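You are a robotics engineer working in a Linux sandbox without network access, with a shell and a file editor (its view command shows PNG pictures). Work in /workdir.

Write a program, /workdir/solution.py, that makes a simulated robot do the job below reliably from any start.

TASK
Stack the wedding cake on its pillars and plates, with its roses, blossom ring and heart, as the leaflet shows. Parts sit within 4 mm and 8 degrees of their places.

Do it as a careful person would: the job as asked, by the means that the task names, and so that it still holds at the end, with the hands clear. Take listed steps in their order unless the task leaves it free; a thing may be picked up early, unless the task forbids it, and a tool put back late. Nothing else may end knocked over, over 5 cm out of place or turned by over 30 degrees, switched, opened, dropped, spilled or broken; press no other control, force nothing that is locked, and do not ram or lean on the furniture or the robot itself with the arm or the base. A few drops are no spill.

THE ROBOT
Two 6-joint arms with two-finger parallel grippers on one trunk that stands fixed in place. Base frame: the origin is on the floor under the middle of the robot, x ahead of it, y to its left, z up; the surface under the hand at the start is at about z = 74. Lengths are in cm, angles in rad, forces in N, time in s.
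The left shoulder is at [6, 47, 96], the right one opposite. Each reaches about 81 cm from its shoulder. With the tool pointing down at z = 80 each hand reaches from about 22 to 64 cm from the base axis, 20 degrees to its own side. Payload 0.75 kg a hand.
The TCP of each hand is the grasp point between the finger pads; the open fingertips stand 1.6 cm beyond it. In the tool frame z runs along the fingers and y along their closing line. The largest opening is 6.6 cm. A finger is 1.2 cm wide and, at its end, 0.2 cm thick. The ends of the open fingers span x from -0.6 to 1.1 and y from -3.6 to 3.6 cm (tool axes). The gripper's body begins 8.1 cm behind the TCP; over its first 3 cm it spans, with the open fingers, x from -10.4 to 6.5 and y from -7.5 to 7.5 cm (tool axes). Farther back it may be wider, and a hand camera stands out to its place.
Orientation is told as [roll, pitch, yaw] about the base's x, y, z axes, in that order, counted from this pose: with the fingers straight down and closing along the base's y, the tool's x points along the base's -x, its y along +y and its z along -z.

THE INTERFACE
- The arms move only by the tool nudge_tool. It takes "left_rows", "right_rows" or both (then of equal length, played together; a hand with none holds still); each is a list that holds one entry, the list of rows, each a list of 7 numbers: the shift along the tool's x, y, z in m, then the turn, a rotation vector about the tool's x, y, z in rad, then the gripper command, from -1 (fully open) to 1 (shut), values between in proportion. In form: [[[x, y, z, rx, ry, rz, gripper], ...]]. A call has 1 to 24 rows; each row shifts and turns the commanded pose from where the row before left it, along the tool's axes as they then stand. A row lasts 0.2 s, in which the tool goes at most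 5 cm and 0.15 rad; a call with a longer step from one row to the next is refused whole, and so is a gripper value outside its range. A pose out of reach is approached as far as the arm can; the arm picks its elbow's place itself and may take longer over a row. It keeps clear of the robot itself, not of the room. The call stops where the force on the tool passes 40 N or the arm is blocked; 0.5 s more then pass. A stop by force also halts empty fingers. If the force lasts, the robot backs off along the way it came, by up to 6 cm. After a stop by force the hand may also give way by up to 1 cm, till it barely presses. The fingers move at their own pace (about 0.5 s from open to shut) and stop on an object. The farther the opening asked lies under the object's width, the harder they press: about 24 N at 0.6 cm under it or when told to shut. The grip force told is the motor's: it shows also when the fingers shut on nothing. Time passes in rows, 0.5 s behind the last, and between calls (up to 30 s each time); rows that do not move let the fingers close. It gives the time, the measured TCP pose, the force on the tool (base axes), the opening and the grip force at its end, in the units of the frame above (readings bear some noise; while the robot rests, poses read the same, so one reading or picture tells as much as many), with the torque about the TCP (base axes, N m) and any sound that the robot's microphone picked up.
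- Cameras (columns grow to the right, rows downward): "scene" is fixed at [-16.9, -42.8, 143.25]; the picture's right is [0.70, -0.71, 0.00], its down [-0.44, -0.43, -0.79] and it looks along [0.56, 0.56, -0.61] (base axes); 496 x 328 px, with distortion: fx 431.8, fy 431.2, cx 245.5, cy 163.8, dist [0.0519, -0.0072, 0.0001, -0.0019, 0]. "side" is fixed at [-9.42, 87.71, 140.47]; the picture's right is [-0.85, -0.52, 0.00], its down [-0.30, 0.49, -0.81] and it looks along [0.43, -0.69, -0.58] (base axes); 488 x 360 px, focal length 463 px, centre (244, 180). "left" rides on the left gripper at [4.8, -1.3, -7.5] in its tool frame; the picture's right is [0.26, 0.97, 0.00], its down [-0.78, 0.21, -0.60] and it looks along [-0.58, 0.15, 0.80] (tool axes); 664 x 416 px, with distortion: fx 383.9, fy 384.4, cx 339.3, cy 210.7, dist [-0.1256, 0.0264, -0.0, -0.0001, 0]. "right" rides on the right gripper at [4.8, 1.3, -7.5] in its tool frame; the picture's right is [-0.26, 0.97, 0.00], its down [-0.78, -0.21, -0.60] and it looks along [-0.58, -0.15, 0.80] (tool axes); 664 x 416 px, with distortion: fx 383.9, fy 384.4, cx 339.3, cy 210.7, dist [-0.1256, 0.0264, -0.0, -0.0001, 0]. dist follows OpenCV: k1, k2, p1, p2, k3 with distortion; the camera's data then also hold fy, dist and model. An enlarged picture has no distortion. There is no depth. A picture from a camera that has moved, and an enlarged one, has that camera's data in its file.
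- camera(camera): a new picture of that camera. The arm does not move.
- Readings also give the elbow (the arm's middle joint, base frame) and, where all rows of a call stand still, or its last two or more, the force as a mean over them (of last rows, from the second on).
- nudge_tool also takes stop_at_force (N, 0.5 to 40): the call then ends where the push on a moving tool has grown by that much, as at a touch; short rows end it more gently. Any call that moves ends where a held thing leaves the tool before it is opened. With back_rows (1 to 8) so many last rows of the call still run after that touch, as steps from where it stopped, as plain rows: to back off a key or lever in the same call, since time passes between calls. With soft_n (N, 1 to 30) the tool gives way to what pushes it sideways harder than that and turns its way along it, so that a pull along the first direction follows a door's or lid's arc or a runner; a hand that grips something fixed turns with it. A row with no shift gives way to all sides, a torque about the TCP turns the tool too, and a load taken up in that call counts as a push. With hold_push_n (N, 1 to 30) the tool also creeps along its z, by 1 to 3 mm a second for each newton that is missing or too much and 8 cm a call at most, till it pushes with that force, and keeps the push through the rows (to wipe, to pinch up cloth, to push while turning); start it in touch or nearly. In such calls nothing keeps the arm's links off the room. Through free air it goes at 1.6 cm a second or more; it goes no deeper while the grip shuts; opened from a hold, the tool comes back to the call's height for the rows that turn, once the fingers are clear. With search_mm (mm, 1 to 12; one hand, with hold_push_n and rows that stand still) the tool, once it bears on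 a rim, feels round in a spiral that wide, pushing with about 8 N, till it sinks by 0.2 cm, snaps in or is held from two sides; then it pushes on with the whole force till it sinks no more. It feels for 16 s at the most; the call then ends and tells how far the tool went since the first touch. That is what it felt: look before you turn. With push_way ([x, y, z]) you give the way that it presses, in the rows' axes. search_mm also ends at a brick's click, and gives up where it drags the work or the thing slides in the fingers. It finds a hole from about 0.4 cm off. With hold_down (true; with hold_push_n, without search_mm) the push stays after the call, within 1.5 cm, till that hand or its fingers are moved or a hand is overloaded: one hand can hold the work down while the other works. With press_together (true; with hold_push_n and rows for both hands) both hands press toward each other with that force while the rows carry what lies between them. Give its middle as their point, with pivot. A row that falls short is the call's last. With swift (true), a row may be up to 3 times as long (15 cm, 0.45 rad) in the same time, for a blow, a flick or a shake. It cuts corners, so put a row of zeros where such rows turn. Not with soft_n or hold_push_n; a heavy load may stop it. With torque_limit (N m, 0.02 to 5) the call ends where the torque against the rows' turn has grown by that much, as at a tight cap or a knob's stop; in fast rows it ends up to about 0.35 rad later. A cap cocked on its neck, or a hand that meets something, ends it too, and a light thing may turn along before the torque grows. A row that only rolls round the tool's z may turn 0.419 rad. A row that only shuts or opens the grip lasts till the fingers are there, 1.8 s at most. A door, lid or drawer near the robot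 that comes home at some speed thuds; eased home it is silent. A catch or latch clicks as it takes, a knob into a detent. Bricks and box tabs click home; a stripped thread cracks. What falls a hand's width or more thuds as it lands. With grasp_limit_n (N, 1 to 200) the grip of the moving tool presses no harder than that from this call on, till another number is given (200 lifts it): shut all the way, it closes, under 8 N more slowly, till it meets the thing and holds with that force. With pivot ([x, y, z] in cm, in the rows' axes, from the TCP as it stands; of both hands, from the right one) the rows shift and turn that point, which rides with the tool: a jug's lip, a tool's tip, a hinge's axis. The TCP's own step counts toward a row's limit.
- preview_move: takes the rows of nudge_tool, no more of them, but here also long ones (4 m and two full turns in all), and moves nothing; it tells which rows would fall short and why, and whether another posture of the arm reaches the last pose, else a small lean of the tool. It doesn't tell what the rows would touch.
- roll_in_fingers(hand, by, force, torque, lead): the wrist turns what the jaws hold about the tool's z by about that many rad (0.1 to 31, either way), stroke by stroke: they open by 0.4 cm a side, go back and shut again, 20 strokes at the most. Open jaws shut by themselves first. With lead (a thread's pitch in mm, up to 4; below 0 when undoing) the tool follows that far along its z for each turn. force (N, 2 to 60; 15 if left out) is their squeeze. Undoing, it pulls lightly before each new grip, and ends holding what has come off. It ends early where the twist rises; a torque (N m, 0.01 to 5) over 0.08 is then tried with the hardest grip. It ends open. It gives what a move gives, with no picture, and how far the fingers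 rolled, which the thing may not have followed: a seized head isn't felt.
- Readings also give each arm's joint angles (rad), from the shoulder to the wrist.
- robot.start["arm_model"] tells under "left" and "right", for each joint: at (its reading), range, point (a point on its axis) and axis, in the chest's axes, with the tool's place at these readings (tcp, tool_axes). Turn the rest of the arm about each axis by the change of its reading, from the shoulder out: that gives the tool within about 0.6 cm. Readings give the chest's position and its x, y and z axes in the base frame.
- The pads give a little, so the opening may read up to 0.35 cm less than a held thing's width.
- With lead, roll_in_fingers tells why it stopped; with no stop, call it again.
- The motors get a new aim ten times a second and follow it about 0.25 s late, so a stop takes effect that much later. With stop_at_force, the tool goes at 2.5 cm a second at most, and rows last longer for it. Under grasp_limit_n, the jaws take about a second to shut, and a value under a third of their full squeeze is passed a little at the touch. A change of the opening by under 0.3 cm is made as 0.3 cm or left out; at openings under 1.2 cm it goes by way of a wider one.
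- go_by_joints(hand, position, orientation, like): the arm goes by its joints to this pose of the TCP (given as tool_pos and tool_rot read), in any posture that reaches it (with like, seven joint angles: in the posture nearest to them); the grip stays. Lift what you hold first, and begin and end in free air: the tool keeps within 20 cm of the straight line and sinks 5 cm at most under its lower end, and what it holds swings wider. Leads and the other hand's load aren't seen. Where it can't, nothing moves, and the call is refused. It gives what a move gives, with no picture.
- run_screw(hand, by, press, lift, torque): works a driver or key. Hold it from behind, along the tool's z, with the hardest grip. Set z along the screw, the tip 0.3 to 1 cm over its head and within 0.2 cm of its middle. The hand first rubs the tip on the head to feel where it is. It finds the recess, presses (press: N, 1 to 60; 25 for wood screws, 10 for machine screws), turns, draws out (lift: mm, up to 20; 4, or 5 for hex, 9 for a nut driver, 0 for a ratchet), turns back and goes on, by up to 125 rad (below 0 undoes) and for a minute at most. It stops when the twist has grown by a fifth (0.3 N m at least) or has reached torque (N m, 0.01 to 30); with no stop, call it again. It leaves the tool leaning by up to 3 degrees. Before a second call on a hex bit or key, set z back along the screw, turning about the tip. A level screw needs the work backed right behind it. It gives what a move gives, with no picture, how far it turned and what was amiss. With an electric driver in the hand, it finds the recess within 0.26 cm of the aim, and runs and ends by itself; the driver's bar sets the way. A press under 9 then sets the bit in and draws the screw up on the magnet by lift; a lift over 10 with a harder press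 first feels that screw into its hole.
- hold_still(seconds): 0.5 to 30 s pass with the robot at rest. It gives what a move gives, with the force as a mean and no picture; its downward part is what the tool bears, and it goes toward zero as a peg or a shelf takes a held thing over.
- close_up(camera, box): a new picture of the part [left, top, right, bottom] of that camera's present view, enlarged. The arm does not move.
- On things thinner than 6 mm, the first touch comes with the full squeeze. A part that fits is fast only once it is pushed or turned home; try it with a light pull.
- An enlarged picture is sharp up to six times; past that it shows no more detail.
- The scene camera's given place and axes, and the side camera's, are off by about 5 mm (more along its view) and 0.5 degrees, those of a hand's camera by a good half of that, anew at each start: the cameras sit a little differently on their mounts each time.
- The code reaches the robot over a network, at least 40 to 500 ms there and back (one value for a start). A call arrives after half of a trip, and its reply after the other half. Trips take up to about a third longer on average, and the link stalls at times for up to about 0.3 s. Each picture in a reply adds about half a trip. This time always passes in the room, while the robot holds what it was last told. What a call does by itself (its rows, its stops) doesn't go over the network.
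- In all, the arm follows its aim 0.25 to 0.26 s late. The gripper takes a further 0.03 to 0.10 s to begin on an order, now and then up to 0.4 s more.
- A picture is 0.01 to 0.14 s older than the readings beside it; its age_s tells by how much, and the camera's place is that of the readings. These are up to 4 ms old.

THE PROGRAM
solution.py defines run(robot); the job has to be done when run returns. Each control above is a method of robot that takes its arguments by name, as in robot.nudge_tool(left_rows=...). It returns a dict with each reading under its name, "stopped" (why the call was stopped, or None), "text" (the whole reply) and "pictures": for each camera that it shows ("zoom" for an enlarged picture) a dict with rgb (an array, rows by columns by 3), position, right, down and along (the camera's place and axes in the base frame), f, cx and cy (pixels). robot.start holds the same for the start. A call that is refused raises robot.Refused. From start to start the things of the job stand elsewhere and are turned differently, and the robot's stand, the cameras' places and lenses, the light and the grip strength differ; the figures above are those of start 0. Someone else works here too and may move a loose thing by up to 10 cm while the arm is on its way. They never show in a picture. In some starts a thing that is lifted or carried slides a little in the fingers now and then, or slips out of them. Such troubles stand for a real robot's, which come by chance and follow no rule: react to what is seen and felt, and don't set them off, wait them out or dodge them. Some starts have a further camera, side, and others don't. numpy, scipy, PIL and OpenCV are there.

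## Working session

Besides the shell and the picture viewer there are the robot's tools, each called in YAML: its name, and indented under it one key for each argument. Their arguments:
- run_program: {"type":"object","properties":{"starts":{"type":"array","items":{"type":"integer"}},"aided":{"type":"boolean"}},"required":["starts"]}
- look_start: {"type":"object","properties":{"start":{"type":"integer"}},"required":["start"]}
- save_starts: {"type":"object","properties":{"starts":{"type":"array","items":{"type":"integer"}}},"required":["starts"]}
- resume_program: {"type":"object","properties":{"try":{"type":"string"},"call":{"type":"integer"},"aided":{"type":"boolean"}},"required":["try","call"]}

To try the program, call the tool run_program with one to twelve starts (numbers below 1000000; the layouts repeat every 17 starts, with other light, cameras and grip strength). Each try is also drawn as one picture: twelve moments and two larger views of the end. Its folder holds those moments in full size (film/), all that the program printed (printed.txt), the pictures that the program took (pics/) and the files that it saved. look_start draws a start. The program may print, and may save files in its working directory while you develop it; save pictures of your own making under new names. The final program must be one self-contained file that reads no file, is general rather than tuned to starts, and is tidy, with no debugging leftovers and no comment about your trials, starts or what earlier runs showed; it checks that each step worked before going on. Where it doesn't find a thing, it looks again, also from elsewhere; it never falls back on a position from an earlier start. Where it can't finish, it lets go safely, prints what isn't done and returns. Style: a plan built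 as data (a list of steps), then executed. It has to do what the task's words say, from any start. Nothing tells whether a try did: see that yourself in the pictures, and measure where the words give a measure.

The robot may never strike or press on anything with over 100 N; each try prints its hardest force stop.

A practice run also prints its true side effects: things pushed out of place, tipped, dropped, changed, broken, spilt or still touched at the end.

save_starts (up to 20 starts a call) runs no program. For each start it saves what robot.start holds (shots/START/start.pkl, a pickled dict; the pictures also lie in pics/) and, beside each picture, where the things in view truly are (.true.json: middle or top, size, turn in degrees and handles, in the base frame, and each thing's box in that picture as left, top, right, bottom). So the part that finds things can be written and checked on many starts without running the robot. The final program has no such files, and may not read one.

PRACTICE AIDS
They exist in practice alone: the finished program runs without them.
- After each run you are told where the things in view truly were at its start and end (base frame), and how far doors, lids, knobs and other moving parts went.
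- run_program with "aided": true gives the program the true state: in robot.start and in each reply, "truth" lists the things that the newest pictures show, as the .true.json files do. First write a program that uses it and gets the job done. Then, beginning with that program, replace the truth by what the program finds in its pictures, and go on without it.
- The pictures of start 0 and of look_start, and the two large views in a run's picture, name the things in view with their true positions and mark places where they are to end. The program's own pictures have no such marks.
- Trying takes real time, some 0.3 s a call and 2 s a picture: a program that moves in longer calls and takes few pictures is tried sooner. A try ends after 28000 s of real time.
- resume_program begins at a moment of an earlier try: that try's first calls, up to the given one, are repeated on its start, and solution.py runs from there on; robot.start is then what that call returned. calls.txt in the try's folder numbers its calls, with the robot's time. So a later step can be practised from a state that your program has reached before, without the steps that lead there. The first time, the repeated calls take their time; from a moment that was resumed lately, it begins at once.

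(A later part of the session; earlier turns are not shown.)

```bash
cd /workdir; cat src/h_bench.py
```

```text
# ---------------------------------------------------------------- the robot and what it knows

LOW_THINGS = blocks((18, 90, -70, 90, TABLE, TABLE + 9.5))
QUARTERS = {  # where each is sought, from the bottom tier
    "left tray": [(-26, 2), (26, 56)], "right tray": [(-26, -56), (26, -2)], "leaflet": [(7, -46), (40, 46)]}


class Bench:
    """Both arms, the things that have been found, and the ways to look at them."""

    def __init__(self, robot):
        self.robot = robot
        self.arms = {hand: Arm(robot, hand) for hand in HANDS}
        for hand, arm in self.arms.items():
            arm.other = self.arms[OTHER[hand]]
        self.searched = []
        self.forget_all()

    def forget_all(self):
        for hand, arm in self.arms.items():
            arm.calibration = Calibration(hand, arm.calibration.given_mount)
        self.things, self.cake, self.edge, self.doubt = [], None, None, (0.12, 0.003)
        self.unknown = [(LOW_THINGS, frame())]

    @property
    def centre(self):
        """The middle between the trays, or the bottom tier's as long as they have not been found."""
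        trays = [thing.place for thing in self.things if thing.kind in TRAYS]
        return np.mean(trays, 0) if len(trays) == 2 else self.cake.place

    def stacked(self):
        return [self.cake] + [thing for thing in self.things if thing.seat]

    def room(self, arm, without=(), alone=False, seen=False):
        """What this arm has to keep clear of; alone leaves out the other arm, seen what has not been looked at."""
        other = arm.other
        bodies = [(thing.shape, thing.pose) for thing in self.things if not thing.holder and thing not in without]
        if not alone:
            bodies += arm_bodies(other.hand, other.tool(), other.opening)
            bodies += [(other.held.shape, other.tool() @ other.held.pose)] if other.held else []
        return Room(bodies if seen else bodies + self.unknown)

    def travel(self, arm, goal):
        """Goes to these joint readings; the other arm makes way if it has to and is free."""
        other, room = arm.other, self.room(arm)
        gaps = [space.clearance(arm.hand, arm.calibration.tool(goal)[None], arm.opening, arm.held)[0]
                for space in (room, self.room(arm, alone=True))]
        path = find_route(arm, room, arm.q, goal) if gaps[0] > min(gaps[1] - 0.01, 0.8 if other.held else 1.5) else None
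        if path is None and not other.held and abs(other.q - REST).max() > 0.1:
            self.travel(other, REST)
            path = find_route(arm, self.room(arm), arm.q, goal)
        if path is None:
            raise Trouble(f"the {arm.hand} arm has no clear way")
        arm.slack = Slack(*self.doubt)
        arm.follow(paced(path, 1.3 if arm.held else 2.2), learn=0.4)

    def open_to(self, arm, opening):
        """Sets an empty hand's opening, where there is room for that."""
        if abs(arm.opening - opening) > 0.3:
            if opening > arm.opening and self.room(arm).clearance(arm.hand, arm.tool()[None], opening)[0] < 0.8:
                self.travel(arm, REST)
            arm.set_opening(opening)

    def back_out(self, arm):
        """Takes a hand that has no clear way to its rest a little way off, in the direction that has most room."""
        if find_route(arm, self.room(arm, alone=True), arm.q, REST) is None:
            tool = arm.tool()
            back, outward = -tool[:3, 2], unit((tool[:3, 3] - SHOULDER[arm.hand]) * [1, 1, 0])
            ways = unit(np.array([UP, back, UP + back, UP + outward, UP - outward, 2 * UP - [1, 0, 0]]))
            paths = frame(tool[:3, 3] + ways[:, None] * np.arange(1.0, 9)[:, None], tool[:3, :3])
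            spare = self.room(arm, seen=True).clearance(arm.hand, paths, arm.opening, arm.held)
            reached = np.isfinite(awkwardness(arm.calibration.joints(paths), care=0.3)).cumprod(1)
            best = (reached * (spare + 1)).sum(1).argmax()
            arm.glide(paths[best, max(reached[best].sum() - 1, 0)])

    def rest(self):
        """Takes both arms out of the way, the one that is nearer its own side first."""
        for arm in sorted(self.arms.values(), key=lambda arm: abs(arm.tool()[1, 3] - SHOULDER[arm.hand][1])):
            self.travel(arm, REST)
            if not arm.held:
                self.open_to(arm, WIDE_OPEN)

    def look(self, arm, centre=None, radius=None):
        """A picture from this hand, enlarged around the centre if one is given."""
        whole = [0, 0, *arm.lens["rgb"].shape[1::-1]]
        reply = self.robot.close_up(camera=arm.hand, box=whole if centre is None else arm.frame_around(centre, radius))
        picture = reply["pictures"]["zoom"]
        balance = white_balance(picture["rgb"]) if arm.balance is None else arm.balance
        return View(arm.hand, picture, {hand: each.posture() for hand, each in self.arms.items()}, balance)

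    def look_from(self, arm, tool):
        self.travel(arm, arm.calibration.joints(tool))
        return self.look(arm)

    def find_cake(self):
        """Finds roughly where the bottom tier is, and returns the view that shows it."""
        for hand, x, y in (("left", 27, 12), ("right", 27, -2), ("left", 23, 26), ("left", 34, 8), ("right", 25, -20)):
            view = self.look_from(self.arms[hand], frame([x, y, 105], tool_turn(0, 0.05)))
            found = spot_cake(view)
            if found:
                self.cake = Thing("bottom", found[0]).expect(spread([3, 3, 0.01], [0.001, 0.001, 0.1]))
                self.things.append(self.cake)
                behind = shifted(standing(self.cake.place), [11, 0, 0])
                self.unknown += [(SHAPES["leaflet"], shifted(behind, [0, y, 0])) for y in (-18, 10)]
                return view
        raise Trouble("the bottom tier was not found")

    def confirm_cake(self, view):
        """Takes an earlier picture of the bottom tier again, to see that it still stands there."""
        arm = self.arms[view.hand]
        self.travel(arm, view.postures[view.hand].q)
        view.refresh()
        then, now = spot_cake(view), spot_cake(self.look(arm))
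        if not (then and now) or np.linalg.norm((then[0] - now[0])[:3, 3]) > 0.6:
            raise Trouble("the bottom tier has been moved")

    def calibrate(self, arm, count=5):
        """Looks at the bottom tier from the postures that tell most about this arm's errors."""
        room, top = self.room(arm, alone=True), self.cake.place + 6.5 * UP
        tools = thinned(gazes(arm, top, (22, 27, 32), (42, 58, 75), aims=(0.35, 0.5)), 400)
        marks = sight_lines(arm, tools, carry(self.cake.pose, CAKE_MARKS)).any(-1).sum(1)
        usable = (marks > 6) & (room.clearance(arm.hand, tools, arm.opening) > 2.2)
        tools, marks = tools[usable], marks[usable]
        postures = arm.calibration.joints(tools)
        slopes = np.array([np.c_[sum(arm.calibration.sensitivity(q)), np.eye(6)[:, [0, 1, 5]]] for q in postures])
        infos = np.swapaxes(slopes, 1, 2) @ Slack().info @ slopes
        known, sightings = np.diag(np.r_[Calibration.SPREAD, 3, 3, 0.1] ** -2.0), []
        merits = 0.3 * marks - awkwardness(postures)
        for _ in range(min(2 * count, len(tools))):
            best = (merits + np.linalg.slogdet(known + infos)[1] - 0.25 * abs(postures - arm.q).max(1)).argmax()
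            merits[best] = -np.inf
            view = self.look_from(arm, tools[best])
            found = spot_cake(view)
            if found and np.linalg.norm(found[0][:3, 3] - self.cake.place) < 9:
                arm.balance = view.balance if arm.balance is None else arm.balance
                known, sightings = known + infos[best], sightings + [(view, *found[1:])]
            if len(sightings) == count:
                break
        if len(sightings) < 3:
            raise Trouble(f"the {arm.hand} hand's camera does not find the bottom tier")
        views = [view for view, *_ in sightings]
        calibrate_on_marks(sightings, self.cake)
        fit(views, [self.cake], loose=[] if self.cake.seen else [self.cake], calibrate=True, slide=0.9,
            reach=(0.4, 0.3, 0.2))
        return views

    def scan(self, arm, points, count, earlier=(), distances=(24, 30), elevations=(55, 75)):
        """Pictures that, with the earlier ones, show these points from several sides."""
        aims = points[np.linspace(0, len(points) - 1, min(len(points), 9)).astype(int)]
        tools = np.vstack([gazes(arm, aim, distances, elevations, headings=10, aims=(0.3, 0.5)) for aim in aims])
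        tools = thinned(tools, 900)
        room, screens = self.room(arm, alone=True), self.room(arm, alone=True, seen=True)
        known, views = np.tile(np.eye(3) / 60 ** 2, (len(points), 1, 1)), []
        for view in earlier:
            shown = view.inside(*view.project(points)) & ~view.hidden(points, self.things)
            known += insight(unit(points - view.eye) / 30 * shown[:, None])
        for _ in range(count if len(tools) else 0):
            tool, learnt = best_gaze(arm, room, screens, tools, points, known)
            if tool is not None:
                views.append(self.look_from(arm, tool))
                known, tools = known + learnt, tools[np.linalg.norm(tools - tool, axis=(1, 2)) > 3]
        return views

    def ground(self, hand):
        """Points over the part of the table where this arm's parts may be."""
        x, y = (grid.ravel() for grid in np.meshgrid(np.arange(-17, 21, 3.3), np.arange(0, 50, 3.3)))
        points = self.centre + np.c_[x, SIDE[hand] * y, np.full(len(x), 2.0)]
        beside = np.linalg.norm((points - self.cake.place)[:, :2], axis=1) > 12
        return points[beside & (points[:, 0] > 19.5) & ((x < 14) | (y > 16))]

    def table_box(self):
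        x, y, _ = self.centre
        return np.array([18.5, y - 56, TABLE + 0.2]), np.array([x + 24, y + 58, TABLE + 7.2])

    def find_furniture(self, views, kinds):
        """Finds the trays or the leaflet, each on its side of the cake."""
        for kind in kinds:
            low, high = self.cake.place + np.c_[QUARTERS[kind], [0.2, 1.2]]
            found = proposals(Volume(views, low, high, 0.4, [self.cake]), kind, floor_under([]), 3)
            thing = Thing(kind, frame())
            if found:
                fit_from([pose for _, pose in found], views, thing, self.things, spread([1, 1, 0.01], [0.001, 0.001, 0.06]),
                         reach=(0.8, 0.5, 0.3))
            if thing.score < 0.15:
                raise Trouble(f"the {kind} was not found")
            self.things.append(thing.expect(thing.info))

    def missing(self):
        kinds = list(PARTS)
        for thing in self.things:
            if thing.kind in kinds:
                kinds.remove(thing.kind)
        return kinds

    def nearest_arm(self, place):
        return min(self.arms.values(), key=lambda arm: np.linalg.norm(place - SHOULDER[arm.hand]))

    def gather(self, views, box, grounds):
        """Finds the missing parts in the views, and adds closer views and ones from elsewhere as long as it has to."""
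        for least in (0.78, 0.7, 0.55):
            found, doubtful = find_parts(views, self.things, self.missing(), box, least)
            self.things += found
            if not self.missing() or least < 0.6:
                return
            for thing in doubtful:
                points = thing.middle + ring_at(circle(1.2, 4), 1.2)
                views += self.scan(self.nearest_arm(thing.place), points, 3, distances=(17, 21))
            for hand, points in grounds.items() if len(doubtful) < len(self.missing()) or least < 0.75 else ():
                views += self.scan(self.arms[hand], points, 3, views, distances=(20, 26))

    def landmarks(self):
        """The things with edges that are plain enough to set the views right by."""
        return [thing for thing in self.things if thing.kind not in ("leaflet", "pink", "red", "heart") and not thing.holder]

    def map_table(self):
        """Calibrates the arms and finds everything on the table."""
        first, views = self.find_cake(), []
        for hand, arm in self.arms.items():
            views += self.calibrate(arm)
            views += self.scan(arm, self.ground(hand), 8)
        self.confirm_cake(first)
        self.find_furniture(views, (*TRAYS, "leaflet"))
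        fit(views, self.landmarks(), self.things, self.landmarks(), reach=(0.8, 0.5, 0.3, 0.2, 0.12), calibrate=True)
        self.unknown = self.unknown[:1]
        self.gather(views, self.table_box(), {hand: self.ground(hand) for hand in HANDS})
        for thing in self.landmarks():
            if thing.kind in PARTS:
                resting(thing, floor_under(self.things))
        fit(views, self.landmarks(), self.things, self.landmarks(), reach=(0.25, 0.15, 0.1), calibrate=True)
        self.unknown, self.edge, self.doubt = [], table_edge(views, self.things), (0.25, 0.007)

    def survey(self):
        """Maps the table, from the beginning again if that goes wrong."""
        for _ in range(2):
            try:
                return self.map_table()
            except Trouble:
                self.rest()
                self.forget_all()
        self.map_table()

    def beware(self, radius=9):
        """Allows for things that are not known: low ones all over the table, and ones on the stack or this near it."""
        top = max(thing.place[2] + HEIGHT[thing.kind] for thing in self.stacked()) + 5
        column = Shape([lathe([(radius, TABLE), (radius, top)], "dark", self.cake.place[:2], step=100)])
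        self.unknown = [(LOW_THINGS, frame()), (column, frame())]

    def stack_shows(self):
        """Whether the last fit found the stack where it is believed to be."""
        scores, seen = np.array([(thing.score, thing.seen) for thing in self.stacked() if thing.kind in PLAIN_EDGES]).T
        return scores @ seen > 0.42 * seen.sum()

    def find_stack(self, arm):
        """Finds the bottom tier where it has been moved to, with what is stacked on it."""
        x, y, _ = self.cake.place
        self.beware(19)
        self.rest()
        views = self.scan(arm, self.cake.place + ring_at(circle(13, 8), 2.0), 6, distances=(30, 38, 46))
        volume = Volume(views, [x - 24, y - 24, TABLE + 0.2], [x + 24, y + 24, TABLE + 7], 0.4, [])
        found = max(candidates(volume, views, [], "bottom", 2), key=lambda thing: thing.score, default=None)
        if found is None:
            raise Trouble("the bottom tier was not found")
        fit(views, [found], loose=[found.expect(spread([1, 1, 0.01], [0.001, 0.001, 0.1]), standing(
            [*found.place[:2], TABLE], yaw_of(found.pose)))], reach=(0.5, 0.3, 0.2, 0.12))
        turn = wrapped(yaw_of(found.pose) - yaw_of(self.cake.pose), np.pi / 2)
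        move = standing([*found.place[:2], TABLE], yaw_of(self.cake.pose) + turn) @ inverse(self.cake.pose)
        for thing in self.stacked():
            thing.pose = move @ thing.pose
        self.unknown = []

    def recheck(self, views):
        """Sets the views right by the things that they show, and forgets the loose parts that are not there."""
        fit(views, self.landmarks(), self.things, reach=(0.6, 0.35, 0.2, 0.12))
        for part in [thing for thing in self.things if thing.kind in PARTS and not thing.seat]:
            some = views_of(part, views, self.things, 6)
            if sum(view.inside(*view.project(part.middle), 40) for view in some) > 2:
                fit(some, [part], self.things, [resting(part, floor_under(self.things))], steady=True)
                if not shows(some, part, self.things):
                    self.things.remove(part)

    def look_around(self, place):
        """Looks for the missing parts near this place."""
        self.beware()
        arm = self.nearest_arm(place)
        spots = place[:2] + np.vstack([circle(radius, count) for radius, count in ((3, 5), (7, 10), (11, 14))])
        points = np.c_[spots, floor_under(self.things)(spots) + 1.5][spots[:, 0] > 19.5]
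        low, high = self.table_box()
        views = self.scan(arm, points, 7)
        self.recheck(views)
        self.gather(views, (np.maximum(low, place - [14, 14, 99]), np.minimum(high, place + [14, 14, 99])), {arm.hand: points})
        self.unknown = []

    def look_everywhere(self):
        """Finds the trays and all the loose parts anew, and the cake if it has been moved."""
        self.beware()
        grounds = {hand: self.ground(hand) for hand in HANDS}
        views = [view for hand, arm in self.arms.items() for view in self.scan(arm, grounds[hand], 9)]
        self.things = self.stacked() + [thing for thing in self.things if thing.kind == "leaflet"]
        fit(views, self.landmarks(), self.things, reach=(0.5, 0.3, 0.2, 0.12))
        if not self.stack_shows():
            self.find_stack(self.nearest_arm(self.cake.place))
            self.beware()
        self.find_furniture(views, TRAYS)
        fit(views, self.landmarks(), self.things, self.things[-2:], reach=(0.5, 0.3, 0.2, 0.12))
        self.gather(views, self.table_box(), grounds)
        self.unknown = []
```

```bash
cd /workdir; cat src/g_find.py
```

```text
# ---------------------------------------------------------------- finding things

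CAKE_MARKS = np.vstack([[0, 0, 7.5], ring_at(CUPS, 7.1), ring_at(PEGS["bottom"], 7.0)])


def thinned(items, count):
    """At most so many of the items, picked evenly but in no regular pattern."""
    return items[np.argsort(np.arange(len(items)) * 0.618034 % 1)[:count]]


def blobs(mask):
    _, _, stats, centres = cv2.connectedComponentsWithStats(
        cv2.morphologyEx(np.uint8(mask), cv2.MORPH_CLOSE, np.ones((3, 3))))
    return centres[(stats[:, 4] > 20) & (stats[:, 4] < 1500) & (stats[:, 2:4].max(1) < 60)]


def spot_cake(view):
    """Finds the bottom tier by its green sockets and gold pegs: its pose, the marks seen and their pixels."""
    hue, tint = hue_and_tint(view.image)
    lit = view.image[..., 1] > 45
    sockets = blobs(lit & (abs(hue + 125) < 27) & (tint > 0.22))
    pixels = np.vstack([sockets, blobs(lit & (abs(hue + 62) < 25) & (tint > 0.4))])
    rays = view.rays(pixels)
    spots = (view.eye + rays * (TABLE + 7.2 - view.eye[2]) / rays[:, 2:].clip(None, -0.1))[:, :2]
    unlike = (np.arange(9)[:, None] < 5) != (np.arange(len(spots)) < len(sockets))
    best, most = None, 4.6
    for centre in spots[:len(sockets)]:
        for arm in spots[:len(sockets)] - centre:
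            size, angle = np.linalg.norm(arm) / CUPS[0, 0], np.arctan2(arm[1], arm[0])
            if 0.75 < size < 1.3:
                pose = standing([*centre, TABLE], wrapped(angle, np.pi / 2))
                misses = np.linalg.norm(carry(pose, size * CAKE_MARKS)[:, None, :2] - spots, axis=-1) + 9 * unlike
                merit, seen = np.exp(-(misses.min(1) / 1.2) ** 2).sum(), misses.min(1) < 1.5
                if merit > most:
                    best, most = (pose, CAKE_MARKS[seen], pixels[misses.argmin(1)[seen]]), merit
    return best


def calibrate_on_marks(sightings, cake):
    """Roughly fits an arm's calibration and the cake's place to the marks seen in some views."""
    first = sightings[0][0]
    calibration, start = first.postures[first.hand].calibration, cake.pose
    scale = np.r_[Calibration.SPREAD, (0.1, 0.1, 0.01) if cake.seen else (2, 2, 0.1)]

    def misses(x):
        calibration.values = x[:16] * scale[:16]
        cake.pose = standing(start[:3, 3] + [*(x * scale)[16:18], 0], yaw_of(start) + x[18] * scale[18])
        rows = [x]
        for view, points, pixels in sightings:
            view.refresh()
            miss = (view.project(carry(cake.pose, points))[0] - pixels).ravel() / 2.5
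            rows.append(miss / (1 + miss ** 2 / 9) ** 0.25)
        return np.concatenate(rows)

    misses(least_squares(misses, np.r_[calibration.values / scale[:16], 0, 0, 0], ftol=1e-3).x)


def paint_layers(view, shrink):
    """For each paint but the dark one, how well each pixel of the shrunk picture suits it."""
    image = np.float32(cv2.resize(view.image, tuple(view.size // shrink), interpolation=cv2.INTER_AREA))
    (hue, tint), brightness = hue_and_tint(image), image.mean(-1)
    light = brightness / np.percentile(brightness, 90)

    def near(middle, width):
        return ramp(abs(hue - middle), width + 8, width)

    rosy = near(18, 17) * ramp(tint, 0.35, 0.55) * ramp(image[..., 0], 15, 25)
    return np.array([ramp(tint, 0.5 - 0.13 * near(-40, 20), 0.22) * ramp(light, 0.3, 0.45),
                     near(-116, 24) * ramp(tint, 0.15, 0.3) * ramp(light, 0.1, 0.2),
                     near(-62, 11) * ramp(tint, 0.45, 0.7) * ramp(light, 0.13, 0.22),
                     rosy * ramp(image[..., 1], 12, 26), rosy * ramp(image[..., 1], 38, 22),
                     near(83, 9) * ramp(tint, 0.35, 0.55)])


class Volume:
    """How well each cell of a box suits each paint in all the views that show it."""

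    def __init__(self, views, low, high, cell, known):
        self.low, self.cell = np.array(low, float), cell
        nx, ny, nz = self.size = np.ceil((np.array(high) - low) / cell).astype(int) + 1
        sources = []
        for view in views:
            mask, paints = view.open_pixels(3), paint_layers(view, 3)
            for thing in known:
                for solid in thing.shape.solids:
                    view.blot(paints[PAINTS.index("gold")] if solid.paint == "gold" else mask, thing.pose, solid, 3)
            lens = np.diag([*(view.size // 3 / view.size), 1]) @ np.array(
                [[view.focal, 0, view.centre[0] - 1], [0, view.focal, view.centre[1] - 1], [0, 0, 1]])
            layers = np.float32(np.dstack([*(np.log(0.12 + 0.88 * paints) * mask), mask]))
            sources.append((layers, lens @ view.camera[:3, :3].T, self.low - view.eye))
        self.cells = np.zeros((nz, nx, ny, 6), np.uint8)
        for level in range(nz):
            total = np.tile(np.float32([-1.0] * 6 + [0.5]), (nx, ny, 1))
            for layers, lens, corner in sources:
                mapping = lens @ np.c_[[0, cell, 0], [cell, 0, 0], corner + level * cell * UP]
                total += cv2.warpPerspective(layers, mapping, (ny, nx), flags=cv2.INTER_LINEAR | cv2.WARP_INVERSE_MAP)
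            self.cells[level] = 255 * np.exp(total[..., :6] / total[..., 6:])

    def at(self, points, paints):
        x, y, z = (((points[..., k] - self.low[k]) / self.cell + 0.5).astype(int).clip(0, self.size[k] - 1)
                   for k in range(3))
        return self.cells[z, x, y, paints] / np.float32(255)


def turns(tilts, count, span=2 * np.pi, first=0.0, spin=0.0):
    return [about(2, first + span * k / count) @ about(1, np.radians(tilt)) @ about(2, spin)
            for tilt in tilts for k in range(count)]


UPRIGHT, ASKEW = [np.eye(3)], turns([0], 13, 0.65, -0.3)
PILLAR_RESTS = [UPRIGHT, turns([90], 18, np.pi), turns([78, 66], 24), turns([52, 35], 16)]
ROSE_RESTS = [UPRIGHT, turns([56], 16), turns([110], 12), turns([180], 1)]
RESTS = {"long": PILLAR_RESTS, "short": PILLAR_RESTS, "pink": ROSE_RESTS, "red": ROSE_RESTS,
         "ring": [UPRIGHT], "heart": [turns([0], 16, np.pi), turns([95], 24, spin=np.pi / 2)],
         "middle": [UPRIGHT], "top": [UPRIGHT], "large": [UPRIGHT], "small": [UPRIGHT],
         "bottom": [UPRIGHT],
         "left tray": [ASKEW], "right tray": [ASKEW], "leaflet": [ASKEW]}
LARGE, SMALL = ("middle", "top", "large", "small"), ("ring", "red", "pink", "heart", "long", "short")
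TRAYS, PLAIN_EDGES = ("left tray", "right tray"), ("bottom", *LARGE, "long", "short")
PARTS = (*LARGE, "ring", "heart", *["red"] * 2, *["pink", "long", "short"] * 4)
USUAL = {  # the edge score and the colour merit of a true find, and how far the edges are trusted
    "middle": (0.68, 0.45, 0.8), "top": (0.58, 0.5, 0.8), "large": (0.58, 0.4, 0.8), "small": (0.6, 0.4, 0.8),
    "ring": (0.6, 0.4, 0.7), "red": (0.25, 0.36, 0.4), "pink": (0.22, 0.38, 0.4), "heart": (0.34, 0.18, 0.85),
    "long": (0.6, 0.4, 0.85), "short": (0.62, 0.4, 0.85)}
PLAIN_COLOUR = {"ring": lathe([(1.45, 1.25), (1.45, 1.45)], "green"),
                **{kind: Shape([SHAPES[kind].solids[0],
                                lathe([(radius, ICING[kind] - 0.3), (radius, ICING[kind] - 0.1)], "white", step=0.6)])
                   for kind, radius in (("middle", 5.7), ("top", 3.7))}}


def template(kind, turn, top):
    """Points just inside and just outside the sides of a shape that is turned so, their paints and weights.

    They are counted from the shape's lowest point, which is given too.
    """
    shape = SHAPES[kind]
    edges, corners = PLAIN_COLOUR.get(kind, shape).edges, shape.corners @ turn.T
    foot = corners[corners[:, 2] < corners[:, 2].min() + 0.05].mean(0)
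    points, outward = edges[:, :3] @ turn.T - foot, unit(edges[:, 6:9] + edges[:, 9:12]) @ turn.T * [1, 1, 0]
    keep = np.flatnonzero((np.linalg.norm(outward, axis=1) > 0.6) & (points[:, 2] < top))
    keep = keep[np.unique(np.c_[np.round(points[keep] / (0.3 + 0.1 * shape.radius)), edges[keep, 13]],
                          axis=0, return_index=True)[1]]
    points, outward, paints = points[keep], unit(outward[keep]), edges[keep, 13].astype(int)
    weights = np.bincount(paints)[paints] ** -0.4
    depth = np.where(np.bincount(paints)[paints] > len(paints) / 3, 0.45, 0.25)[:, None]
    return points - depth * outward, points + 0.6 * outward, paints, weights / weights.sum(), foot


def proposals(volume, kind, floor, count):
    """The likeliest resting poses of this kind of thing, each with its merit."""
    shape, found = SHAPES[kind], []
    stride = 1 if shape.radius < 9 else 2
    x, y = np.meshgrid(*(volume.low[k] + volume.cell * np.arange(0, volume.size[k], stride) for k in (0, 1)))
    ground = np.c_[x.ravel(), y.ravel(), floor(np.c_[x.ravel(), y.ravel()])]
    ground = ground[ground[:, 2] < TABLE + ICING["bottom"]]
    for family in RESTS[kind]:
        merits, poses = [], []
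        for turn in family:
            inner, outer, paints, weights, foot = template(kind, turn, volume.size[2] * volume.cell)
            main = np.flatnonzero(paints == np.bincount(paints).argmax())
            feet = ground
            for probe in np.array_split(main[np.linspace(0, len(main) - 1, 7).astype(int)], [2]) if stride == 1 else ():
                feet = feet[volume.at(feet[:, None] + inner[probe], paints[probe]).mean(1) > 0.22]
            merits.append((volume.at(feet[:, None] + inner, paints) - 0.8 * volume.at(feet[:, None] + outer, paints))
                          @ weights)
            best = np.argsort(-merits[-1])[:60 * count]
            merits[-1] = merits[-1][best]
            poses.append(frame(feet[best] - foot, turn))
        merits, poses = np.concatenate(merits), np.concatenate(poses)
        middles = carry(poses, shape.centre)
        for _ in range(count):
            if len(merits) and merits.max() > 0.08:
                best = merits.argmax()
                found.append((merits[best], poses[best]))
                merits[np.linalg.norm(middles - middles[best], axis=1) < 0.5 * shape.radius] = 0
    return found


def floor_under(things):
    """A function that gives the height of the table, or of the tray or cake on it, at level places."""
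    def floor(places):
        heights = np.full(len(places), TABLE)
        for thing in things:
            local = carry(inverse(thing.pose), np.c_[places, np.zeros(len(places))])[:, :2]
            if "tray" in thing.kind:
                heights[(abs(local) < TRAY_HALF).all(1)] = TRAY_TOP
            elif thing.kind == "bottom":
                for radius, top in ((11.2, 1.0), (8.8, ICING["bottom"])):
                    heights[np.linalg.norm(local, axis=1) < radius] = TABLE + top
        return heights

    return floor


def table_edge(views, things):
    """How near to the robot the views show the table's wood to reach, in front of the trays."""
    start = min(thing.place[0] for thing in things if thing.kind in TRAYS) - TRAY_HALF[0]
    x, y = np.meshgrid(start - np.arange(1, 11), things[0].place[1] + np.arange(-30, 31, 2))
    points, wood, seen = ring_at(np.c_[x.ravel(), y.ravel()], TABLE), 0, 0
    for view in views:
        pixels, depth = view.project(points)
        shown = view.inside(pixels, depth) & ~view.hidden(points, [*things, Thing("stand", frame())])
        hue, tint = hue_and_tint(sample(view.image, pixels))
        wood += (shown & (abs(hue + 40) < 22) & (tint > 0.2)).reshape(x.shape).sum(0)
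        seen += shown.reshape(x.shape).sum(0)
    return start - np.r_[wood > 0.85 * seen + 3, False].argmin()


def views_of(thing, views, scene, count):
    """The views that show most of a thing."""
    shown = np.array([(line.weights * line.scale).sum() for line in (view.outline(thing, scene) for view in views)])
    return [views[k] for k in np.argsort(-shown)[:count] if shown[k] > 0]


def resting(thing, floor):
    """Sets what is expected of a thing that rests about where it was seen: level on the floor, if it nearly is."""
    x, y, z = thing.place
    height = floor(thing.place[None, :2])[0]
    if lean_of(thing.pose) < 0.06 and abs(z - height) < 0.35:
        return thing.expect(spread([0.6, 0.6, 0.04], [0.01, 0.01, 0.3]), standing([x, y, height], yaw_of(thing.pose)))
    return thing.expect(spread([0.6, 0.6, 0.4], 0.2))


def overlap(one, two):
    """How deep two things reach into each other."""
    between = np.linalg.norm(one.middle - two.middle)
    if between > one.shape.radius + two.shape.radius:
        return 0.0
    depths = [-a.shape.distance(carry(inverse(a.pose) @ b.pose, np.vstack([b.shape.skin, b.shape.centres])), 0.1).min()
              for a, b in ((one, two), (two, one))]
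    return max(2.2 - between, *depths)


def turn_to_fit(views, thing, scene, count):
    """Tries a thing with a square pattern at so many turns about its axis, and keeps the one that fits best."""
    guesses = thing.pose @ standing((0, 0, 0), wrapped(np.arange(count) * np.pi / 2 / count, np.pi / 2))
    fit_from(guesses, views, thing, scene, spread(0.3, 0.1), reach=(0.4, 0.2, 0.12))


def candidates(volume, views, known, kind, count):
    """Things of this kind where the colours suggest them, fitted to the pictures' edges."""
    found = []
    for merit, pose in proposals(volume, kind, floor_under(known), count):
        level = lean_of(pose) < 0.01 and kind not in LARGE
        thing = Thing(kind, pose).expect(spread([0.6, 0.6, 0.15], [0.02, 0.02, 0.3]) if level else spread(0.5, 0.15))
        if any(overlap(thing, other) > 0.9 for other in known):
            continue
        some = views_of(thing, views, known, 8)
        if len(some) > 1:
            fit(some, [thing], known, [thing], reach=(0.5, 0.3, 0.2, 0.12) if kind in SMALL else (0.9, 0.5, 0.3), steady=True)
            if kind not in SMALL and thing.score > 0.15:
                turn_to_fit(some, thing, known, 1 if kind == "top" else 7)
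            thing.merit = merit * min(len(some) / 5, 1)
            found.append(thing)
    return found


def edge_proposals(views, scene, kind, spots, count):
    """The resting poses around these spots in which a part's outline best meets the edges in one of the views."""
    shape, found = SHAPES[kind], []
    for view, spot, turn in itertools.product(views, spots, thinned(np.vstack(RESTS[kind][:3]), 44)):
        thing = Thing(kind, frame(spot - [*turn[:2] @ shape.centre, (shape.corners @ turn[2]).min()], turn))
        line = view.outline(thing, scene)
        if len(line.weights) > 8:
            ray, middle = view.rays(view.project(thing.middle)[0] + view.slide(line, 3.0)), thing.middle - view.eye
            thing.pose = shifted(thing.pose, ray * middle[2] / ray[2] - middle)
            fit([view], [thing], scene, [thing.expect(spread([0.3, 0.3, 0.05], 0.1))], reach=(0.25, 0.12), steady=True)
            found.append(thing)
    found.sort(key=lambda thing: -thing.score * np.sqrt(thing.seen))
    free = (thing.pose for thing in found if all(overlap(thing, other) < 0.9 for other in scene))
    return list(itertools.islice(free, count))


def likeness(thing):
    """About 1 for a thing whose edges and colours are there, and less for one that only seems so."""
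    score, merit, trust = USUAL[thing.kind]
    return (thing.score / score) ** trust * min(thing.merit / merit, 1.2) ** (1.1 - trust)


def shows(views, part, scene):
    """Whether a part that has just been fitted to these views is really there."""
    score, merit, trust = USUAL[part.kind]
    return part.score > (0.3 + 0.4 * trust) * score and colour_share(views, part, scene) > min(merit, 0.38)


def find_parts(views, known, wanted, box, least):
    """Finds what it can of the wanted kinds of parts in a box, the large ones first; and the near misses."""
    found, doubtful, wanted = [], [], list(wanted)
    for kinds, extra, needed in ((LARGE, 2, 0.8), (LARGE, 4, least), (SMALL, 2, 0.85), (SMALL, 5, least)):
        kinds, scene = [kind for kind in kinds if kind in wanted], known + found
        if kinds:
            volume = Volume(views, *box, 0.3, [thing for thing in scene if "tray" not in thing.kind])
            pool = [t for kind in kinds for t in candidates(volume, views, scene, kind, wanted.count(kind) + extra)]
            for thing in sorted(pool, key=likeness, reverse=True):
                if thing.kind in wanted and all(overlap(thing, other) < 0.6 for other in found):
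                    if likeness(thing) > needed:
                        found.append(thing)
                        wanted.remove(thing.kind)
                    elif likeness(thing) > 0.35 and all(overlap(thing, other) < 0.3 for other in doubtful):
                        doubtful.append(thing)
    return found, [thing for thing in doubtful if thing.kind in wanted][:len(wanted) + 1]
```

```bash
cd /workdir; cat src/d_vision.py; cat dev_job.py
```

```text
# ---------------------------------------------------------------- pictures and model fitting

def ramp(value, zero, one):
    return np.clip((value - zero) / (one - zero), 0, 1)


def hue_and_tint(colours):
    """Hue in degrees (red 0, blue 90) and its strength, with the camera's tone curve undone."""
    light = np.log((colours + np.float32(14)) / (np.float32(272) - colours))
    redness, blueness = light[..., 0] - light[..., 1], light[..., 2] - light[..., 1]
    return np.degrees(np.arctan2(blueness, redness)), np.hypot(redness, blueness)


def paint_match(colours, paints):
    """How well each row of colours suits that row's paint, from 0 to 1."""
    hue, tint = hue_and_tint(colours)
    middle, width, least, most = PAINT_RANGES[paints].T.reshape(4, -1, *[1] * (hue.ndim - 1))
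    return ramp(abs(hue - middle), width + 10, width) * ramp(tint, least / 2 - 0.01, least) * ramp(tint, 2 * most, most)


def edge_scale(brightness):
    """The step in brightness that counts as full contrast."""
    return (brightness + 25) * (300 - brightness) / 210


def spread(shift, turn):
    """The information matrix of a pose known to within these shifts and turns."""
    return np.diag(np.r_[np.broadcast_to(shift, 3), np.broadcast_to(turn, 3)] ** -2.0)


class Thing:
    """A body and what is believed about its pose; a held one's pose is in the holder's tool frame."""

    def __init__(self, kind, pose, holder=None):
        self.kind, self.shape, self.pose, self.holder = kind, SHAPES[kind], pose, holder
        self.expect(spread(0.1, 0.02))
        self.score = self.seen = self.merit = 0.0
        self.seat = self.origin = None
        self.covariance = np.eye(6)

    def expect(self, info, pose=None):
        self.mean, self.info = self.pose if pose is None else pose, info
        return self

    def error(self):
        return twist_between(self.mean, self.pose)

    def update(self, step):
        self.pose = twisted(self.pose, step)

    @property
    def place(self):
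        return self.pose[:3, 3]

    @property
    def middle(self):
        return carry(self.pose, self.shape.centre)


class Slack:
    """The small error of an arm's calibration in one posture."""

    def __init__(self, shift=0.12, turn=0.003, mean=np.zeros(6)):
        self.mean, self.twist, self.info = mean, mean, spread(shift, turn)

    def error(self):
        return self.twist - self.mean

    def update(self, step):
        self.twist = self.twist + step


@dataclass
class Posture:
    """An arm's state while a picture was taken."""
    calibration: Calibration
    q: np.ndarray
    opening: float
    slack: Slack

    def tool(self):
        return twisted(self.calibration.tool(self.q), self.slack.twist)


@dataclass
class Outline:
    """Points on the visible edges of a thing in one picture."""
    points: np.ndarray
    pixels: np.ndarray
    normals: np.ndarray
    scale: np.ndarray
    paints: np.ndarray
    weights: np.ndarray


def fingers_of(hand, opening):
    return [Thing("finger+", frame([0, opening / 2, 0]), hand), Thing("finger-", frame([0, -opening / 2, 0]), hand)]


def sample(image, pixels):
    pixels = pixels.astype(np.float32)
    flat = pixels.reshape(len(pixels), -1, 2)
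    values = cv2.remap(image, flat, None, cv2.INTER_LINEAR, borderMode=cv2.BORDER_REPLICATE)
    return np.float32(values).reshape(pixels.shape[:-1] + image.shape[2:])


class View:
    """An undistorted picture of a hand's camera."""

    def __init__(self, hand, picture, postures, balance):
        self.hand, self.postures, self.balance = hand, postures, balance
        soft = cv2.GaussianBlur(picture["rgb"].astype(np.float32), (0, 0), 0.8)
        self.image = cv2.convertScaleAbs(soft * np.float32(balance / np.min(balance)))
        self.focal, self.centre = picture["f"], np.array([picture["cx"], picture["cy"]]) - 0.5
        self.size = np.array(self.image.shape[1::-1])
        self.grippers = [finger for name, posture in postures.items() for finger in fingers_of(name, posture.opening)]
        self.grippers.append(Thing("hand", frame(), OTHER[hand]))
        self.refresh()

    def refresh(self):
        self.tools = {hand: posture.tool() for hand, posture in self.postures.items()}
        self.camera = self.tools[self.hand] @ self.postures[self.hand].calibration.mount()
        self.eye = self.camera[:3, 3]

    def pose_of(self, thing):
        return self.tools[thing.holder] @ thing.pose if thing.holder else thing.pose

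    def project(self, points):
        local = (points - self.eye) @ self.camera[:3, :3]
        return local[..., :2] / local[..., 2:].clip(0.5) * self.focal + self.centre, local[..., 2]

    def rays(self, pixels):
        flat = (np.asarray(pixels, float) - self.centre) / self.focal
        return unit(np.concatenate([flat, np.ones_like(flat[..., :1])], -1) @ self.camera[:3, :3].T)

    def inside(self, pixels, depth, border=3):
        return (depth > 2) & (pixels > border).all(-1) & (pixels < self.size - 1 - border).all(-1)

    def hidden(self, points, scene, subject=None):
        hidden = np.zeros(len(points), bool)
        bodies = [*self.grippers, *scene]
        poses = np.array([self.pose_of(body) for body in bodies])
        towards = np.array([carry(pose, body.shape.centre) for pose, body in zip(poses, bodies)]) - self.eye
        along = unit(points - self.eye) @ towards.T
        radii = np.array([body.shape.radius for body in bodies]) + 0.1
        for index in np.flatnonzero(((towards ** 2).sum(1) - along.clip(0) ** 2 < radii ** 2).any(0)):
            body, back, rest = bodies[index], inverse(poses[index]), np.flatnonzero(~hidden)
            margin = 0.08 if index < len(self.grippers) and body is not subject else -0.025
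            hidden[rest] = body.shape.hides(carry(back, self.eye), carry(back, points[rest]), margin)
        return hidden

    def open_pixels(self, shrink):
        """A mask, smaller than the picture, of where it looks down on the table past the grippers."""
        width, rows = self.size // 6
        pixels = (np.dstack(np.meshgrid(np.arange(width), np.arange(rows))) + 0.5) * self.size / [width, rows] - 0.5
        rays = self.rays(pixels.reshape(-1, 2))
        free = (rays[:, 2] < -0.3) & ~self.hidden(self.eye + 25 * rays, [Thing("stand", frame())])
        return cv2.resize(cv2.erode(np.float32(free).reshape(rows, width), np.ones((2, 2))), tuple(self.size // shrink))

    def blot(self, layer, pose, solid, shrink):
        """Sets a layer, smaller than the picture, to zero where this solid shows."""
        corners, depth = self.project(carry(pose, solid.rings.reshape(-1, 3)))
        if depth.max() > 2:
            hull = cv2.convexHull(np.int32(np.round(corners / shrink)))
            cv2.fillConvexPoly(layer, hull, 0)
            cv2.polylines(layer, [hull], True, 0, 2)

    def outline(self, thing, scene=()):
        pose, edges = self.pose_of(thing), thing.shape.edges
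        gaze = carry(inverse(pose), self.eye) - edges[:, :3]
        one, two = (gaze * edges[:, 6:9]).sum(1) > 0, (gaze * edges[:, 9:12]).sum(1) > 0
        edges = edges[(one != two) | (one & (edges[:, 12] > 0))]
        points = carry(pose, edges[:, :3])
        pixels, depth = self.project(points)
        keep = self.inside(pixels, depth)
        for tier in scene if thing.kind == "ring" else ():
            if tier.kind == "top":  # the ring's bore cannot be told from a socket that stands in it
                apart_from = tier.shape.distance(carry(inverse(self.pose_of(tier)), points), 1.0) > 0.9
                keep &= apart_from | (edges[:, 13] != PAINTS.index("dark"))
        keep = np.flatnonzero(keep)
        if len(keep):
            known = any(thing is body for body in [*self.grippers, *scene])
            keep = keep[~self.hidden(points[keep], scene if known else [*scene, thing], thing)]
        edges, points, pixels, scale = edges[keep], points[keep], pixels[keep], self.focal / depth[keep]
        along = (self.project(points + 0.01 * edges[:, 3:6] @ pose[:3, :3].T)[0] - pixels) / 0.01
        outward = self.project(points + 0.01 * (edges[:, 6:9] + edges[:, 9:12]) @ pose[:3, :3].T)[0] - pixels
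        normals = unit(along[:, ::-1] * [1, -1])
        normals *= np.where((normals * outward).sum(1) < 0, -1, 1)[:, None]
        weights = edges[:, 14] * (np.linalg.norm(along, axis=1) / scale).clip(0, 1)
        return Outline(points, pixels, normals, scale, edges[:, 13].astype(int), weights)

    def seek(self, line, reach, shift=0.0):
        """For each outline point: how far out the likeliest edge lies, in pixels, and how clear it is."""
        reach = np.maximum(reach * line.scale, 2.2)
        half = int(min(reach.max(), 40)) + 5
        steps = np.arange(-half, half + 1)
        across = line.normals[:, None, None] * steps[:, None, None]
        beside = (line.normals[:, ::-1] * [1, -1])[:, None, None] * np.array([-1.0, 0, 1])[:, None]
        strip = sample(self.image, (line.pixels + shift)[:, None, None] + across + beside)
        profile = strip.mean(2)
        rise = np.zeros(profile.shape[:2])
        rise[:, 1:-1] = np.linalg.norm(profile[:, 2:] - profile[:, :-2], axis=-1)
        drift = np.linalg.norm(strip[:, :, 2] - strip[:, :, 0], axis=-1)
        contrast = rise / edge_scale(ndimage.uniform_filter1d(profile.mean(-1), 5, axis=1))
        clear = contrast ** 2 / (contrast ** 2 + 0.05 ** 2) * rise ** 2 / (rise ** 2 + 2 * drift ** 2 + 1e-6)
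        clear *= 0.15 + 0.85 * paint_match(np.roll(profile, 2, 1), line.paints)
        peak = (rise > np.roll(rise, 1, 1)) & (rise >= np.roll(rise, -1, 1)) & (abs(steps) <= reach[:, None] + 1)
        merit = peak * clear * contrast ** 0.3 * np.exp(-(steps / reach[:, None]) ** 2)
        rows, best = np.arange(len(reach)), merit.argmax(1).clip(1, 2 * half - 1)
        before, at, after = (rise[rows, best + k] for k in (-1, 0, 1))
        fine = (0.5 * (before - after) / np.minimum(before - 2 * at + after, -1e-6)).clip(-0.5, 0.5)
        offset = steps[best] + fine + (line.normals * shift).sum(1)
        return offset, clear[rows, best] * peak[rows, best]

    def slide(self, line, reach):
        """The shift in pixels, within the reach in cm, that best lays an outline on the picture's edges."""
        scale = np.median(line.scale)
        shrink = max(1.0, scale / 22)
        span = int(np.ceil(reach * scale / shrink))
        spots = line.pixels / shrink
        corner = np.floor(spots.min(0)) - span - 4
        width, height = (np.ceil(spots.max(0)) + span + 5 - corner).astype(int)
        soft = cv2.GaussianBlur(self.image, (0, 0), 0.4 * shrink) if shrink > 1.3 else self.image
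        patch = sample(soft, (np.dstack(np.meshgrid(np.arange(width), np.arange(height))) + corner) * shrink)
        edges = edge_maps(patch)
        paints = {paint: 0.15 + 0.85 * paint_match(patch[None], np.array([paint]))[0] for paint in set(line.paints)}
        bins = np.round(np.arctan2(line.normals[:, 1], line.normals[:, 0]) / np.pi * 8).astype(int) % 8
        first = np.round(spots - corner).astype(int) - span
        inner = np.round(spots - corner - 2 * line.normals).astype(int) - span
        size = 2 * span + 1
        total = np.zeros((size, size), np.float32)
        for (x, y), (u, v), slot, paint, weight in zip(first, inner, bins, line.paints, line.weights):
            total += weight * edges[slot][y:y + size, x:x + size] * paints[paint][v:v + size, u:u + size]
        shifts = np.dstack(np.meshgrid(np.arange(size), np.arange(size))) - span
        total *= 1 - 0.15 * (shifts ** 2).sum(-1) / span ** 2
        return shifts.reshape(-1, 2)[total.argmax()] * shrink


def edge_maps(image):
    """How clear an edge there is at each pixel, for eight directions."""
    level = edge_scale(cv2.blur(image.mean(-1), (5, 5)))
    gx, gy = (cv2.Sobel(image, cv2.CV_32F, *order, scale=0.25) / level[..., None] for order in ((1, 0), (0, 1)))
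    xx, xy, yy = (gx * gx).sum(-1), (gx * gy).sum(-1), (gy * gy).sum(-1)
    maps = []
    for angle in np.arange(8) * np.pi / 8:
        c, s = np.float32(np.cos(angle)), np.float32(np.sin(angle))
        power = (c * c * xx + 2 * c * s * xy + s * s * yy).clip(0)
        maps.append(power / (power + 0.08 ** 2) * (power / (xx + yy + 1e-9)) ** 3)
    return maps


def fit(views, things, scene=(), loose=(), reach=(0.3, 0.2, 0.12, 0.08), slide=0.0, steady=False, calibrate=False):
    """Moves the loose things, and the views unless they are steady, till the things' edges match the pictures.

    Sets each thing's score (the share of its visible outline that was found) and covariance.
    """
    postures = [view.postures[hand] for view in views for hand in HANDS
                if hand == view.hand or any(thing.holder == hand for thing in things)]
    blocks = list(loose) + ([] if steady else [posture.slack for posture in postures])
    blocks = list(dict.fromkeys(blocks + [posture.calibration for posture in postures if calibrate]))
    ends = np.cumsum([0] + [len(item.info) for item in blocks])
    columns = {item: np.arange(ends[k], ends[k + 1]) for k, item in enumerate(blocks)}
    prior = np.zeros((ends[-1], ends[-1]))
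    for item in blocks:
        prior[np.ix_(columns[item], columns[item])] = item.info
    scene = list(dict.fromkeys([*scene, *things]))
    for stage, distance in enumerate(reach):
        terms = []
        for view in views:
            fingers = [part for part in view.grippers if calibrate and part.holder == view.hand]
            for thing in [*things, *fingers]:
                line = view.outline(thing, scene)
                if len(line.weights) < 4:
                    continue
                sliding = slide and stage == 0 and line.weights.sum() > 1.5
                offset, clear = view.seek(line, distance, view.slide(line, slide) if sliding else 0.0)
                terms.append((thing, line, offset, clear, *derivatives(view, thing, line, columns)))
        bias = np.concatenate([item.error() for item in blocks]) if blocks else np.zeros(0)
        step = np.zeros(ends[-1])
        for tolerance in (slide + distance if stage == 0 else distance) * np.array([1.0, 0.6, 0.4, 0.3]):
            normal, pull = prior.copy(), -prior @ bias
            for thing, line, offset, clear, index, slope in terms:
                miss = (offset - slope @ step[index]) / np.maximum(tolerance * line.scale, 0.7)
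                weight = line.weights * clear / (1 + miss ** 2) ** 2 / 0.4 / (0.4 ** 2 + (0.012 * line.scale) ** 2)
                normal[np.ix_(index, index)] += slope.T @ (slope * weight[:, None])
                pull[index] += slope.T @ (weight * offset)
            step = np.linalg.solve(normal, pull)
        for item in blocks:
            item.update(step[columns[item]])
        for view in views if not steady else ():
            view.refresh()
    covariance = np.linalg.inv(normal)
    for thing in things:
        found = thing.seen = 0.0
        for subject, line, offset, clear, index, slope in terms:
            if subject is thing:
                miss = (offset - slope @ step[index]) / np.maximum(0.05 * line.scale, 1.1)
                found += (line.weights * clear * np.exp(-0.5 * miss ** 2)).sum()
                thing.seen += line.weights.sum()
        thing.score = found / (thing.seen + 0.5)
        if thing in columns:
            thing.covariance = covariance[np.ix_(columns[thing], columns[thing])]


def derivatives(view, thing, line, columns):
    """Which unknowns move an outline across itself in the picture, and by how many pixels each."""
    flat = (line.pixels - view.centre) / view.focal
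    push = (np.c_[line.normals, -(line.normals * flat).sum(1)] * line.scale[:, None]) @ view.camera[:3, :3].T
    parts = {}

    def lever(origin):
        return np.c_[push, cross(line.points - origin, push)]

    def add(item, slope):
        if item in columns:
            parts[item] = parts.get(item, 0) + slope

    own = lever(view.pose_of(thing)[:3, 3])
    add(thing, own @ np.kron(np.eye(2), view.tools[thing.holder][:3, :3]) if thing.holder else own)
    for hand, sign in [(view.hand, -1)] + ([(thing.holder, 1)] if thing.holder else []):
        posture, slope = view.postures[hand], sign * lever(view.tools[hand][:3, 3])
        add(posture.slack, slope)
        if posture.calibration in columns:
            joints, seat = posture.calibration.sensitivity(posture.q)
            add(posture.calibration, slope @ (joints + seat if sign < 0 else joints))
    if not parts:
        return np.zeros(0, int), np.zeros((len(push), 0))
    return np.concatenate([columns[item] for item in parts]), np.hstack(list(parts.values()))


def fit_from(guesses, views, thing, scene, info, **options):
    """Fits a thing from each of these poses and keeps the best result, an earlier one if they are nearly alike."""
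    results = []
    for guess in guesses:
        thing.pose = guess
        fit(views, [thing], scene, [thing.expect(info)], steady=True, **options)
        results.append((thing.score * (1 if results else 1.04), thing.score, thing.pose))
    _, thing.score, thing.pose = max(results, key=lambda result: result[0])


def colour_share(views, thing, scene):
    """How much of a thing's visible outline has the thing's paint just inside it."""
    lines = [(view, view.outline(thing, scene)) for view in views]
    matches = [paint_match(sample(view.image, line.pixels - 0.28 * line.scale[:, None] * line.normals), line.paints)
               for view, line in lines if len(line.paints)]
    return np.concatenate(matches).mean() if matches else 0.0


# ---- dev
import pickle,time,resource,traceback,copy,gzip
LOG=[];FITS=[];np.set_printoptions(precision=2,suppress=True,linewidth=200);NOTE=open('notes.txt','w')
def note(*a): print(len(LOG),*a,file=NOTE,flush=True)
def slim(r):
    r={a:b for a,b in r.items() if a!='text'}
    if r.get('pictures'): r['pictures']={c:{a:(b if a!='rgb' else b.shape) for a,b in p.items()} for c,p in r['pictures'].items()}
    return r
class Rec:
    def __init__(s,robot): s._r=robot;s.start=robot.start;s.Refused=robot.Refused;LOG.append(('start',{},slim(robot.start)))
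    def __getattr__(s,n):
        def f(**k):
            r=getattr(s._r,n)(**k);LOG.append((n,k,slim(r)))
            if r.get('stopped') or r.get('heard'): note('STOP',r.get('stopped'),r.get('heard'))
            return r
        return f
import sys,types
_m=sys.modules['core']=types.ModuleType('core')
for _c in(Thing,View,Slack,Posture,Calibration): _c.__module__='core';setattr(_m,_c.__name__,_c)
Thing.__getstate__=lambda s:{k:(v if k!='seat' or v is None else (v[0].name,v[1])) for k,v in s.__dict__.items() if k!='shape'}
View.__getstate__=lambda s:{k:v for k,v in s.__dict__.items() if k!='image'}
_vi=View.__init__
def vi(s,*a): _vi(s,*a);s.call=len(LOG)-1
View.__init__=vi
_fit=fit;WORK=[0]
def fit(views,things,scene=(),loose=(),**k):
    if WORK[0] and not k.get('steady'): FITS.append((len(LOG),pickle.dumps((views,things,scene,loose,k))))
    _fit(views,things,scene,loose,**k)
    if WORK[0] and not k.get('steady'): note('   fit#%d'%(len(FITS)-1),len(views),' '.join('%s %.2f/%d'%(t.kind[:3],t.score,t.seen) for t in things if t.seen>3 and(t is things[-1] or t.kind not in('long','short'))),'moved',things[-1].error()*[10,10,10,57,57,57],'slack',views[-1].postures[views[-1].hand].slack.twist*[10,10,10,57,57,57])
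def wrap(cls,name,before=None,after=None):
    g=getattr(cls,name)
    def f(s,*a,**k):
        if before: before(s,*a,**k)
        n=len(LOG);r=g(s,*a,**k)
        if after: after(s,r,len(LOG)-n,*a,**k)
        return r
    setattr(cls,name,f)
MM=[10,10,10,57,57,57]
wrap(Arm,'glide',after=lambda s,r,n,tool,**k:note('     glide',twist_between(s.tool(),tool)*MM))
wrap(Arm,'settle',after=lambda s,r,n,tool,p,*a,**k:note('     settle',n,(carry(s.tool(),p)-carry(tool,p))*10))
wrap(Arm,'set_opening',after=lambda s,r,n,o,*a:o==0 and note('  shut',round(s.opening,2)))
wrap(Job,'pick',before=lambda s,h:note('PICK',h.part.kind,h.arm.hand,h.part.place,'lean %.0f'%np.degrees(lean_of(h.part.pose)),'tilt %.0f'%np.degrees(np.arccos(min(1,-h.grasp[2,2]))),'up'*bool(h.grasp[2,0]>0.01),'spot',h.spot,'gap',h.gap))
wrap(Job,'observe',after=lambda s,r,n,h,st,*a:note('   observe %.2f'%h.part.score,twist_between(r[1],h.arm.tool()@h.part.pose)*MM))
def _rg(s,v,p): s._p=p.pose
wrap(Job,'regain',before=_rg,after=lambda s,r,n,v,p:note('  regain %.2f'%p.score,'slid',(carry(p.pose@inverse(s._p),PAD)-PAD)*10,twist_between(s._p,p.pose)[3:]*57))
wrap(Job,'line_up',after=lambda s,r,n,*a:r or note('  NOT LINED UP'))
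wrap(Job,'lower',after=lambda s,r,n,*a:r or note('  JAM'))
def _rc(s,st,l):
    note('TROUBLE',l,*((l.place,'held' if l.part.holder else '') if isinstance(l,Lost) else ()),[f.name for f in traceback.extract_tb(l.__traceback__) if f.name!='f']);print('TROUBLE',len(LOG),str(l)[:60]);dump(s);isinstance(l,Trouble) or note(''.join(traceback.format_exception(l)))
wrap(Job,'recover',before=_rc,after=lambda s,r,n,st,l:note('FOUND',[(t.kind,t.place,round(lean_of(t.pose)*57)) for t in s.things[-2:]],'missing',s.missing()))
wrap(Job,'forget_all',before=lambda s:len(LOG)>1 and (note('RESURVEY',sys.exc_info()[1]),print('RESURVEY',sys.exc_info()[1])))
wrap(Job,'find_stack',before=lambda s,a:note('STACK MOVED?',s.cake.place),after=lambda s,r,n,a:note('STACK AT',s.cake.place,yaw_of(s.cake.pose)*57))
wrap(Job,'look_everywhere',before=lambda s:note('EVERYWHERE'))
wrap(Job,'back_out',after=lambda s,r,n,a:n and note('BACKED OUT',a.hand))
wrap(Job,'set_down',before=lambda s,a:note('SET DOWN'))
def _sv(J,r,n):
    WORK[0]=1;note('SURVEY missing',J.missing(),J.cake.place,yaw_of(J.cake.pose)*57,'edge',J.edge);pickle.dump((J.things,{h:(a.calibration,a.balance) for h,a in J.arms.items()}),open('survey.pkl','wb'))
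wrap(Job,'survey',after=_sv)
JOB=[];wrap(Job,'__init__',after=lambda s,*a:JOB.append(s))
wrap(Job,'sits',after=lambda s,r,n,st,sp,p:note('  CHECK',r,'%.2f'%p.score,twist_between(s.seat(st,sp,p.pose),p.pose)*MM))
wrap(Job,'look_on_cake',before=lambda s,st:note('ON CAKE'))
def dump(J):
    pickle.dump((LOG,FITS),gzip.open('log.pkl.gz','wb',1))
_run=run
def run(robot):
    t=time.time()
    try: _run(Rec(robot))
    except Exception as e: print(traceback.format_exc()[-500:]);note('EXC',traceback.format_exc())
    finally:
        J=JOB[-1];dump(J);print('stacked',len(J.stacked())-1,round(time.time()-t),'s cpu',round(time.process_time()),'MB',resource.getrusage(0).ru_maxrss//1000,'pics',[n for n,_,_ in LOG].count('close_up'))
```

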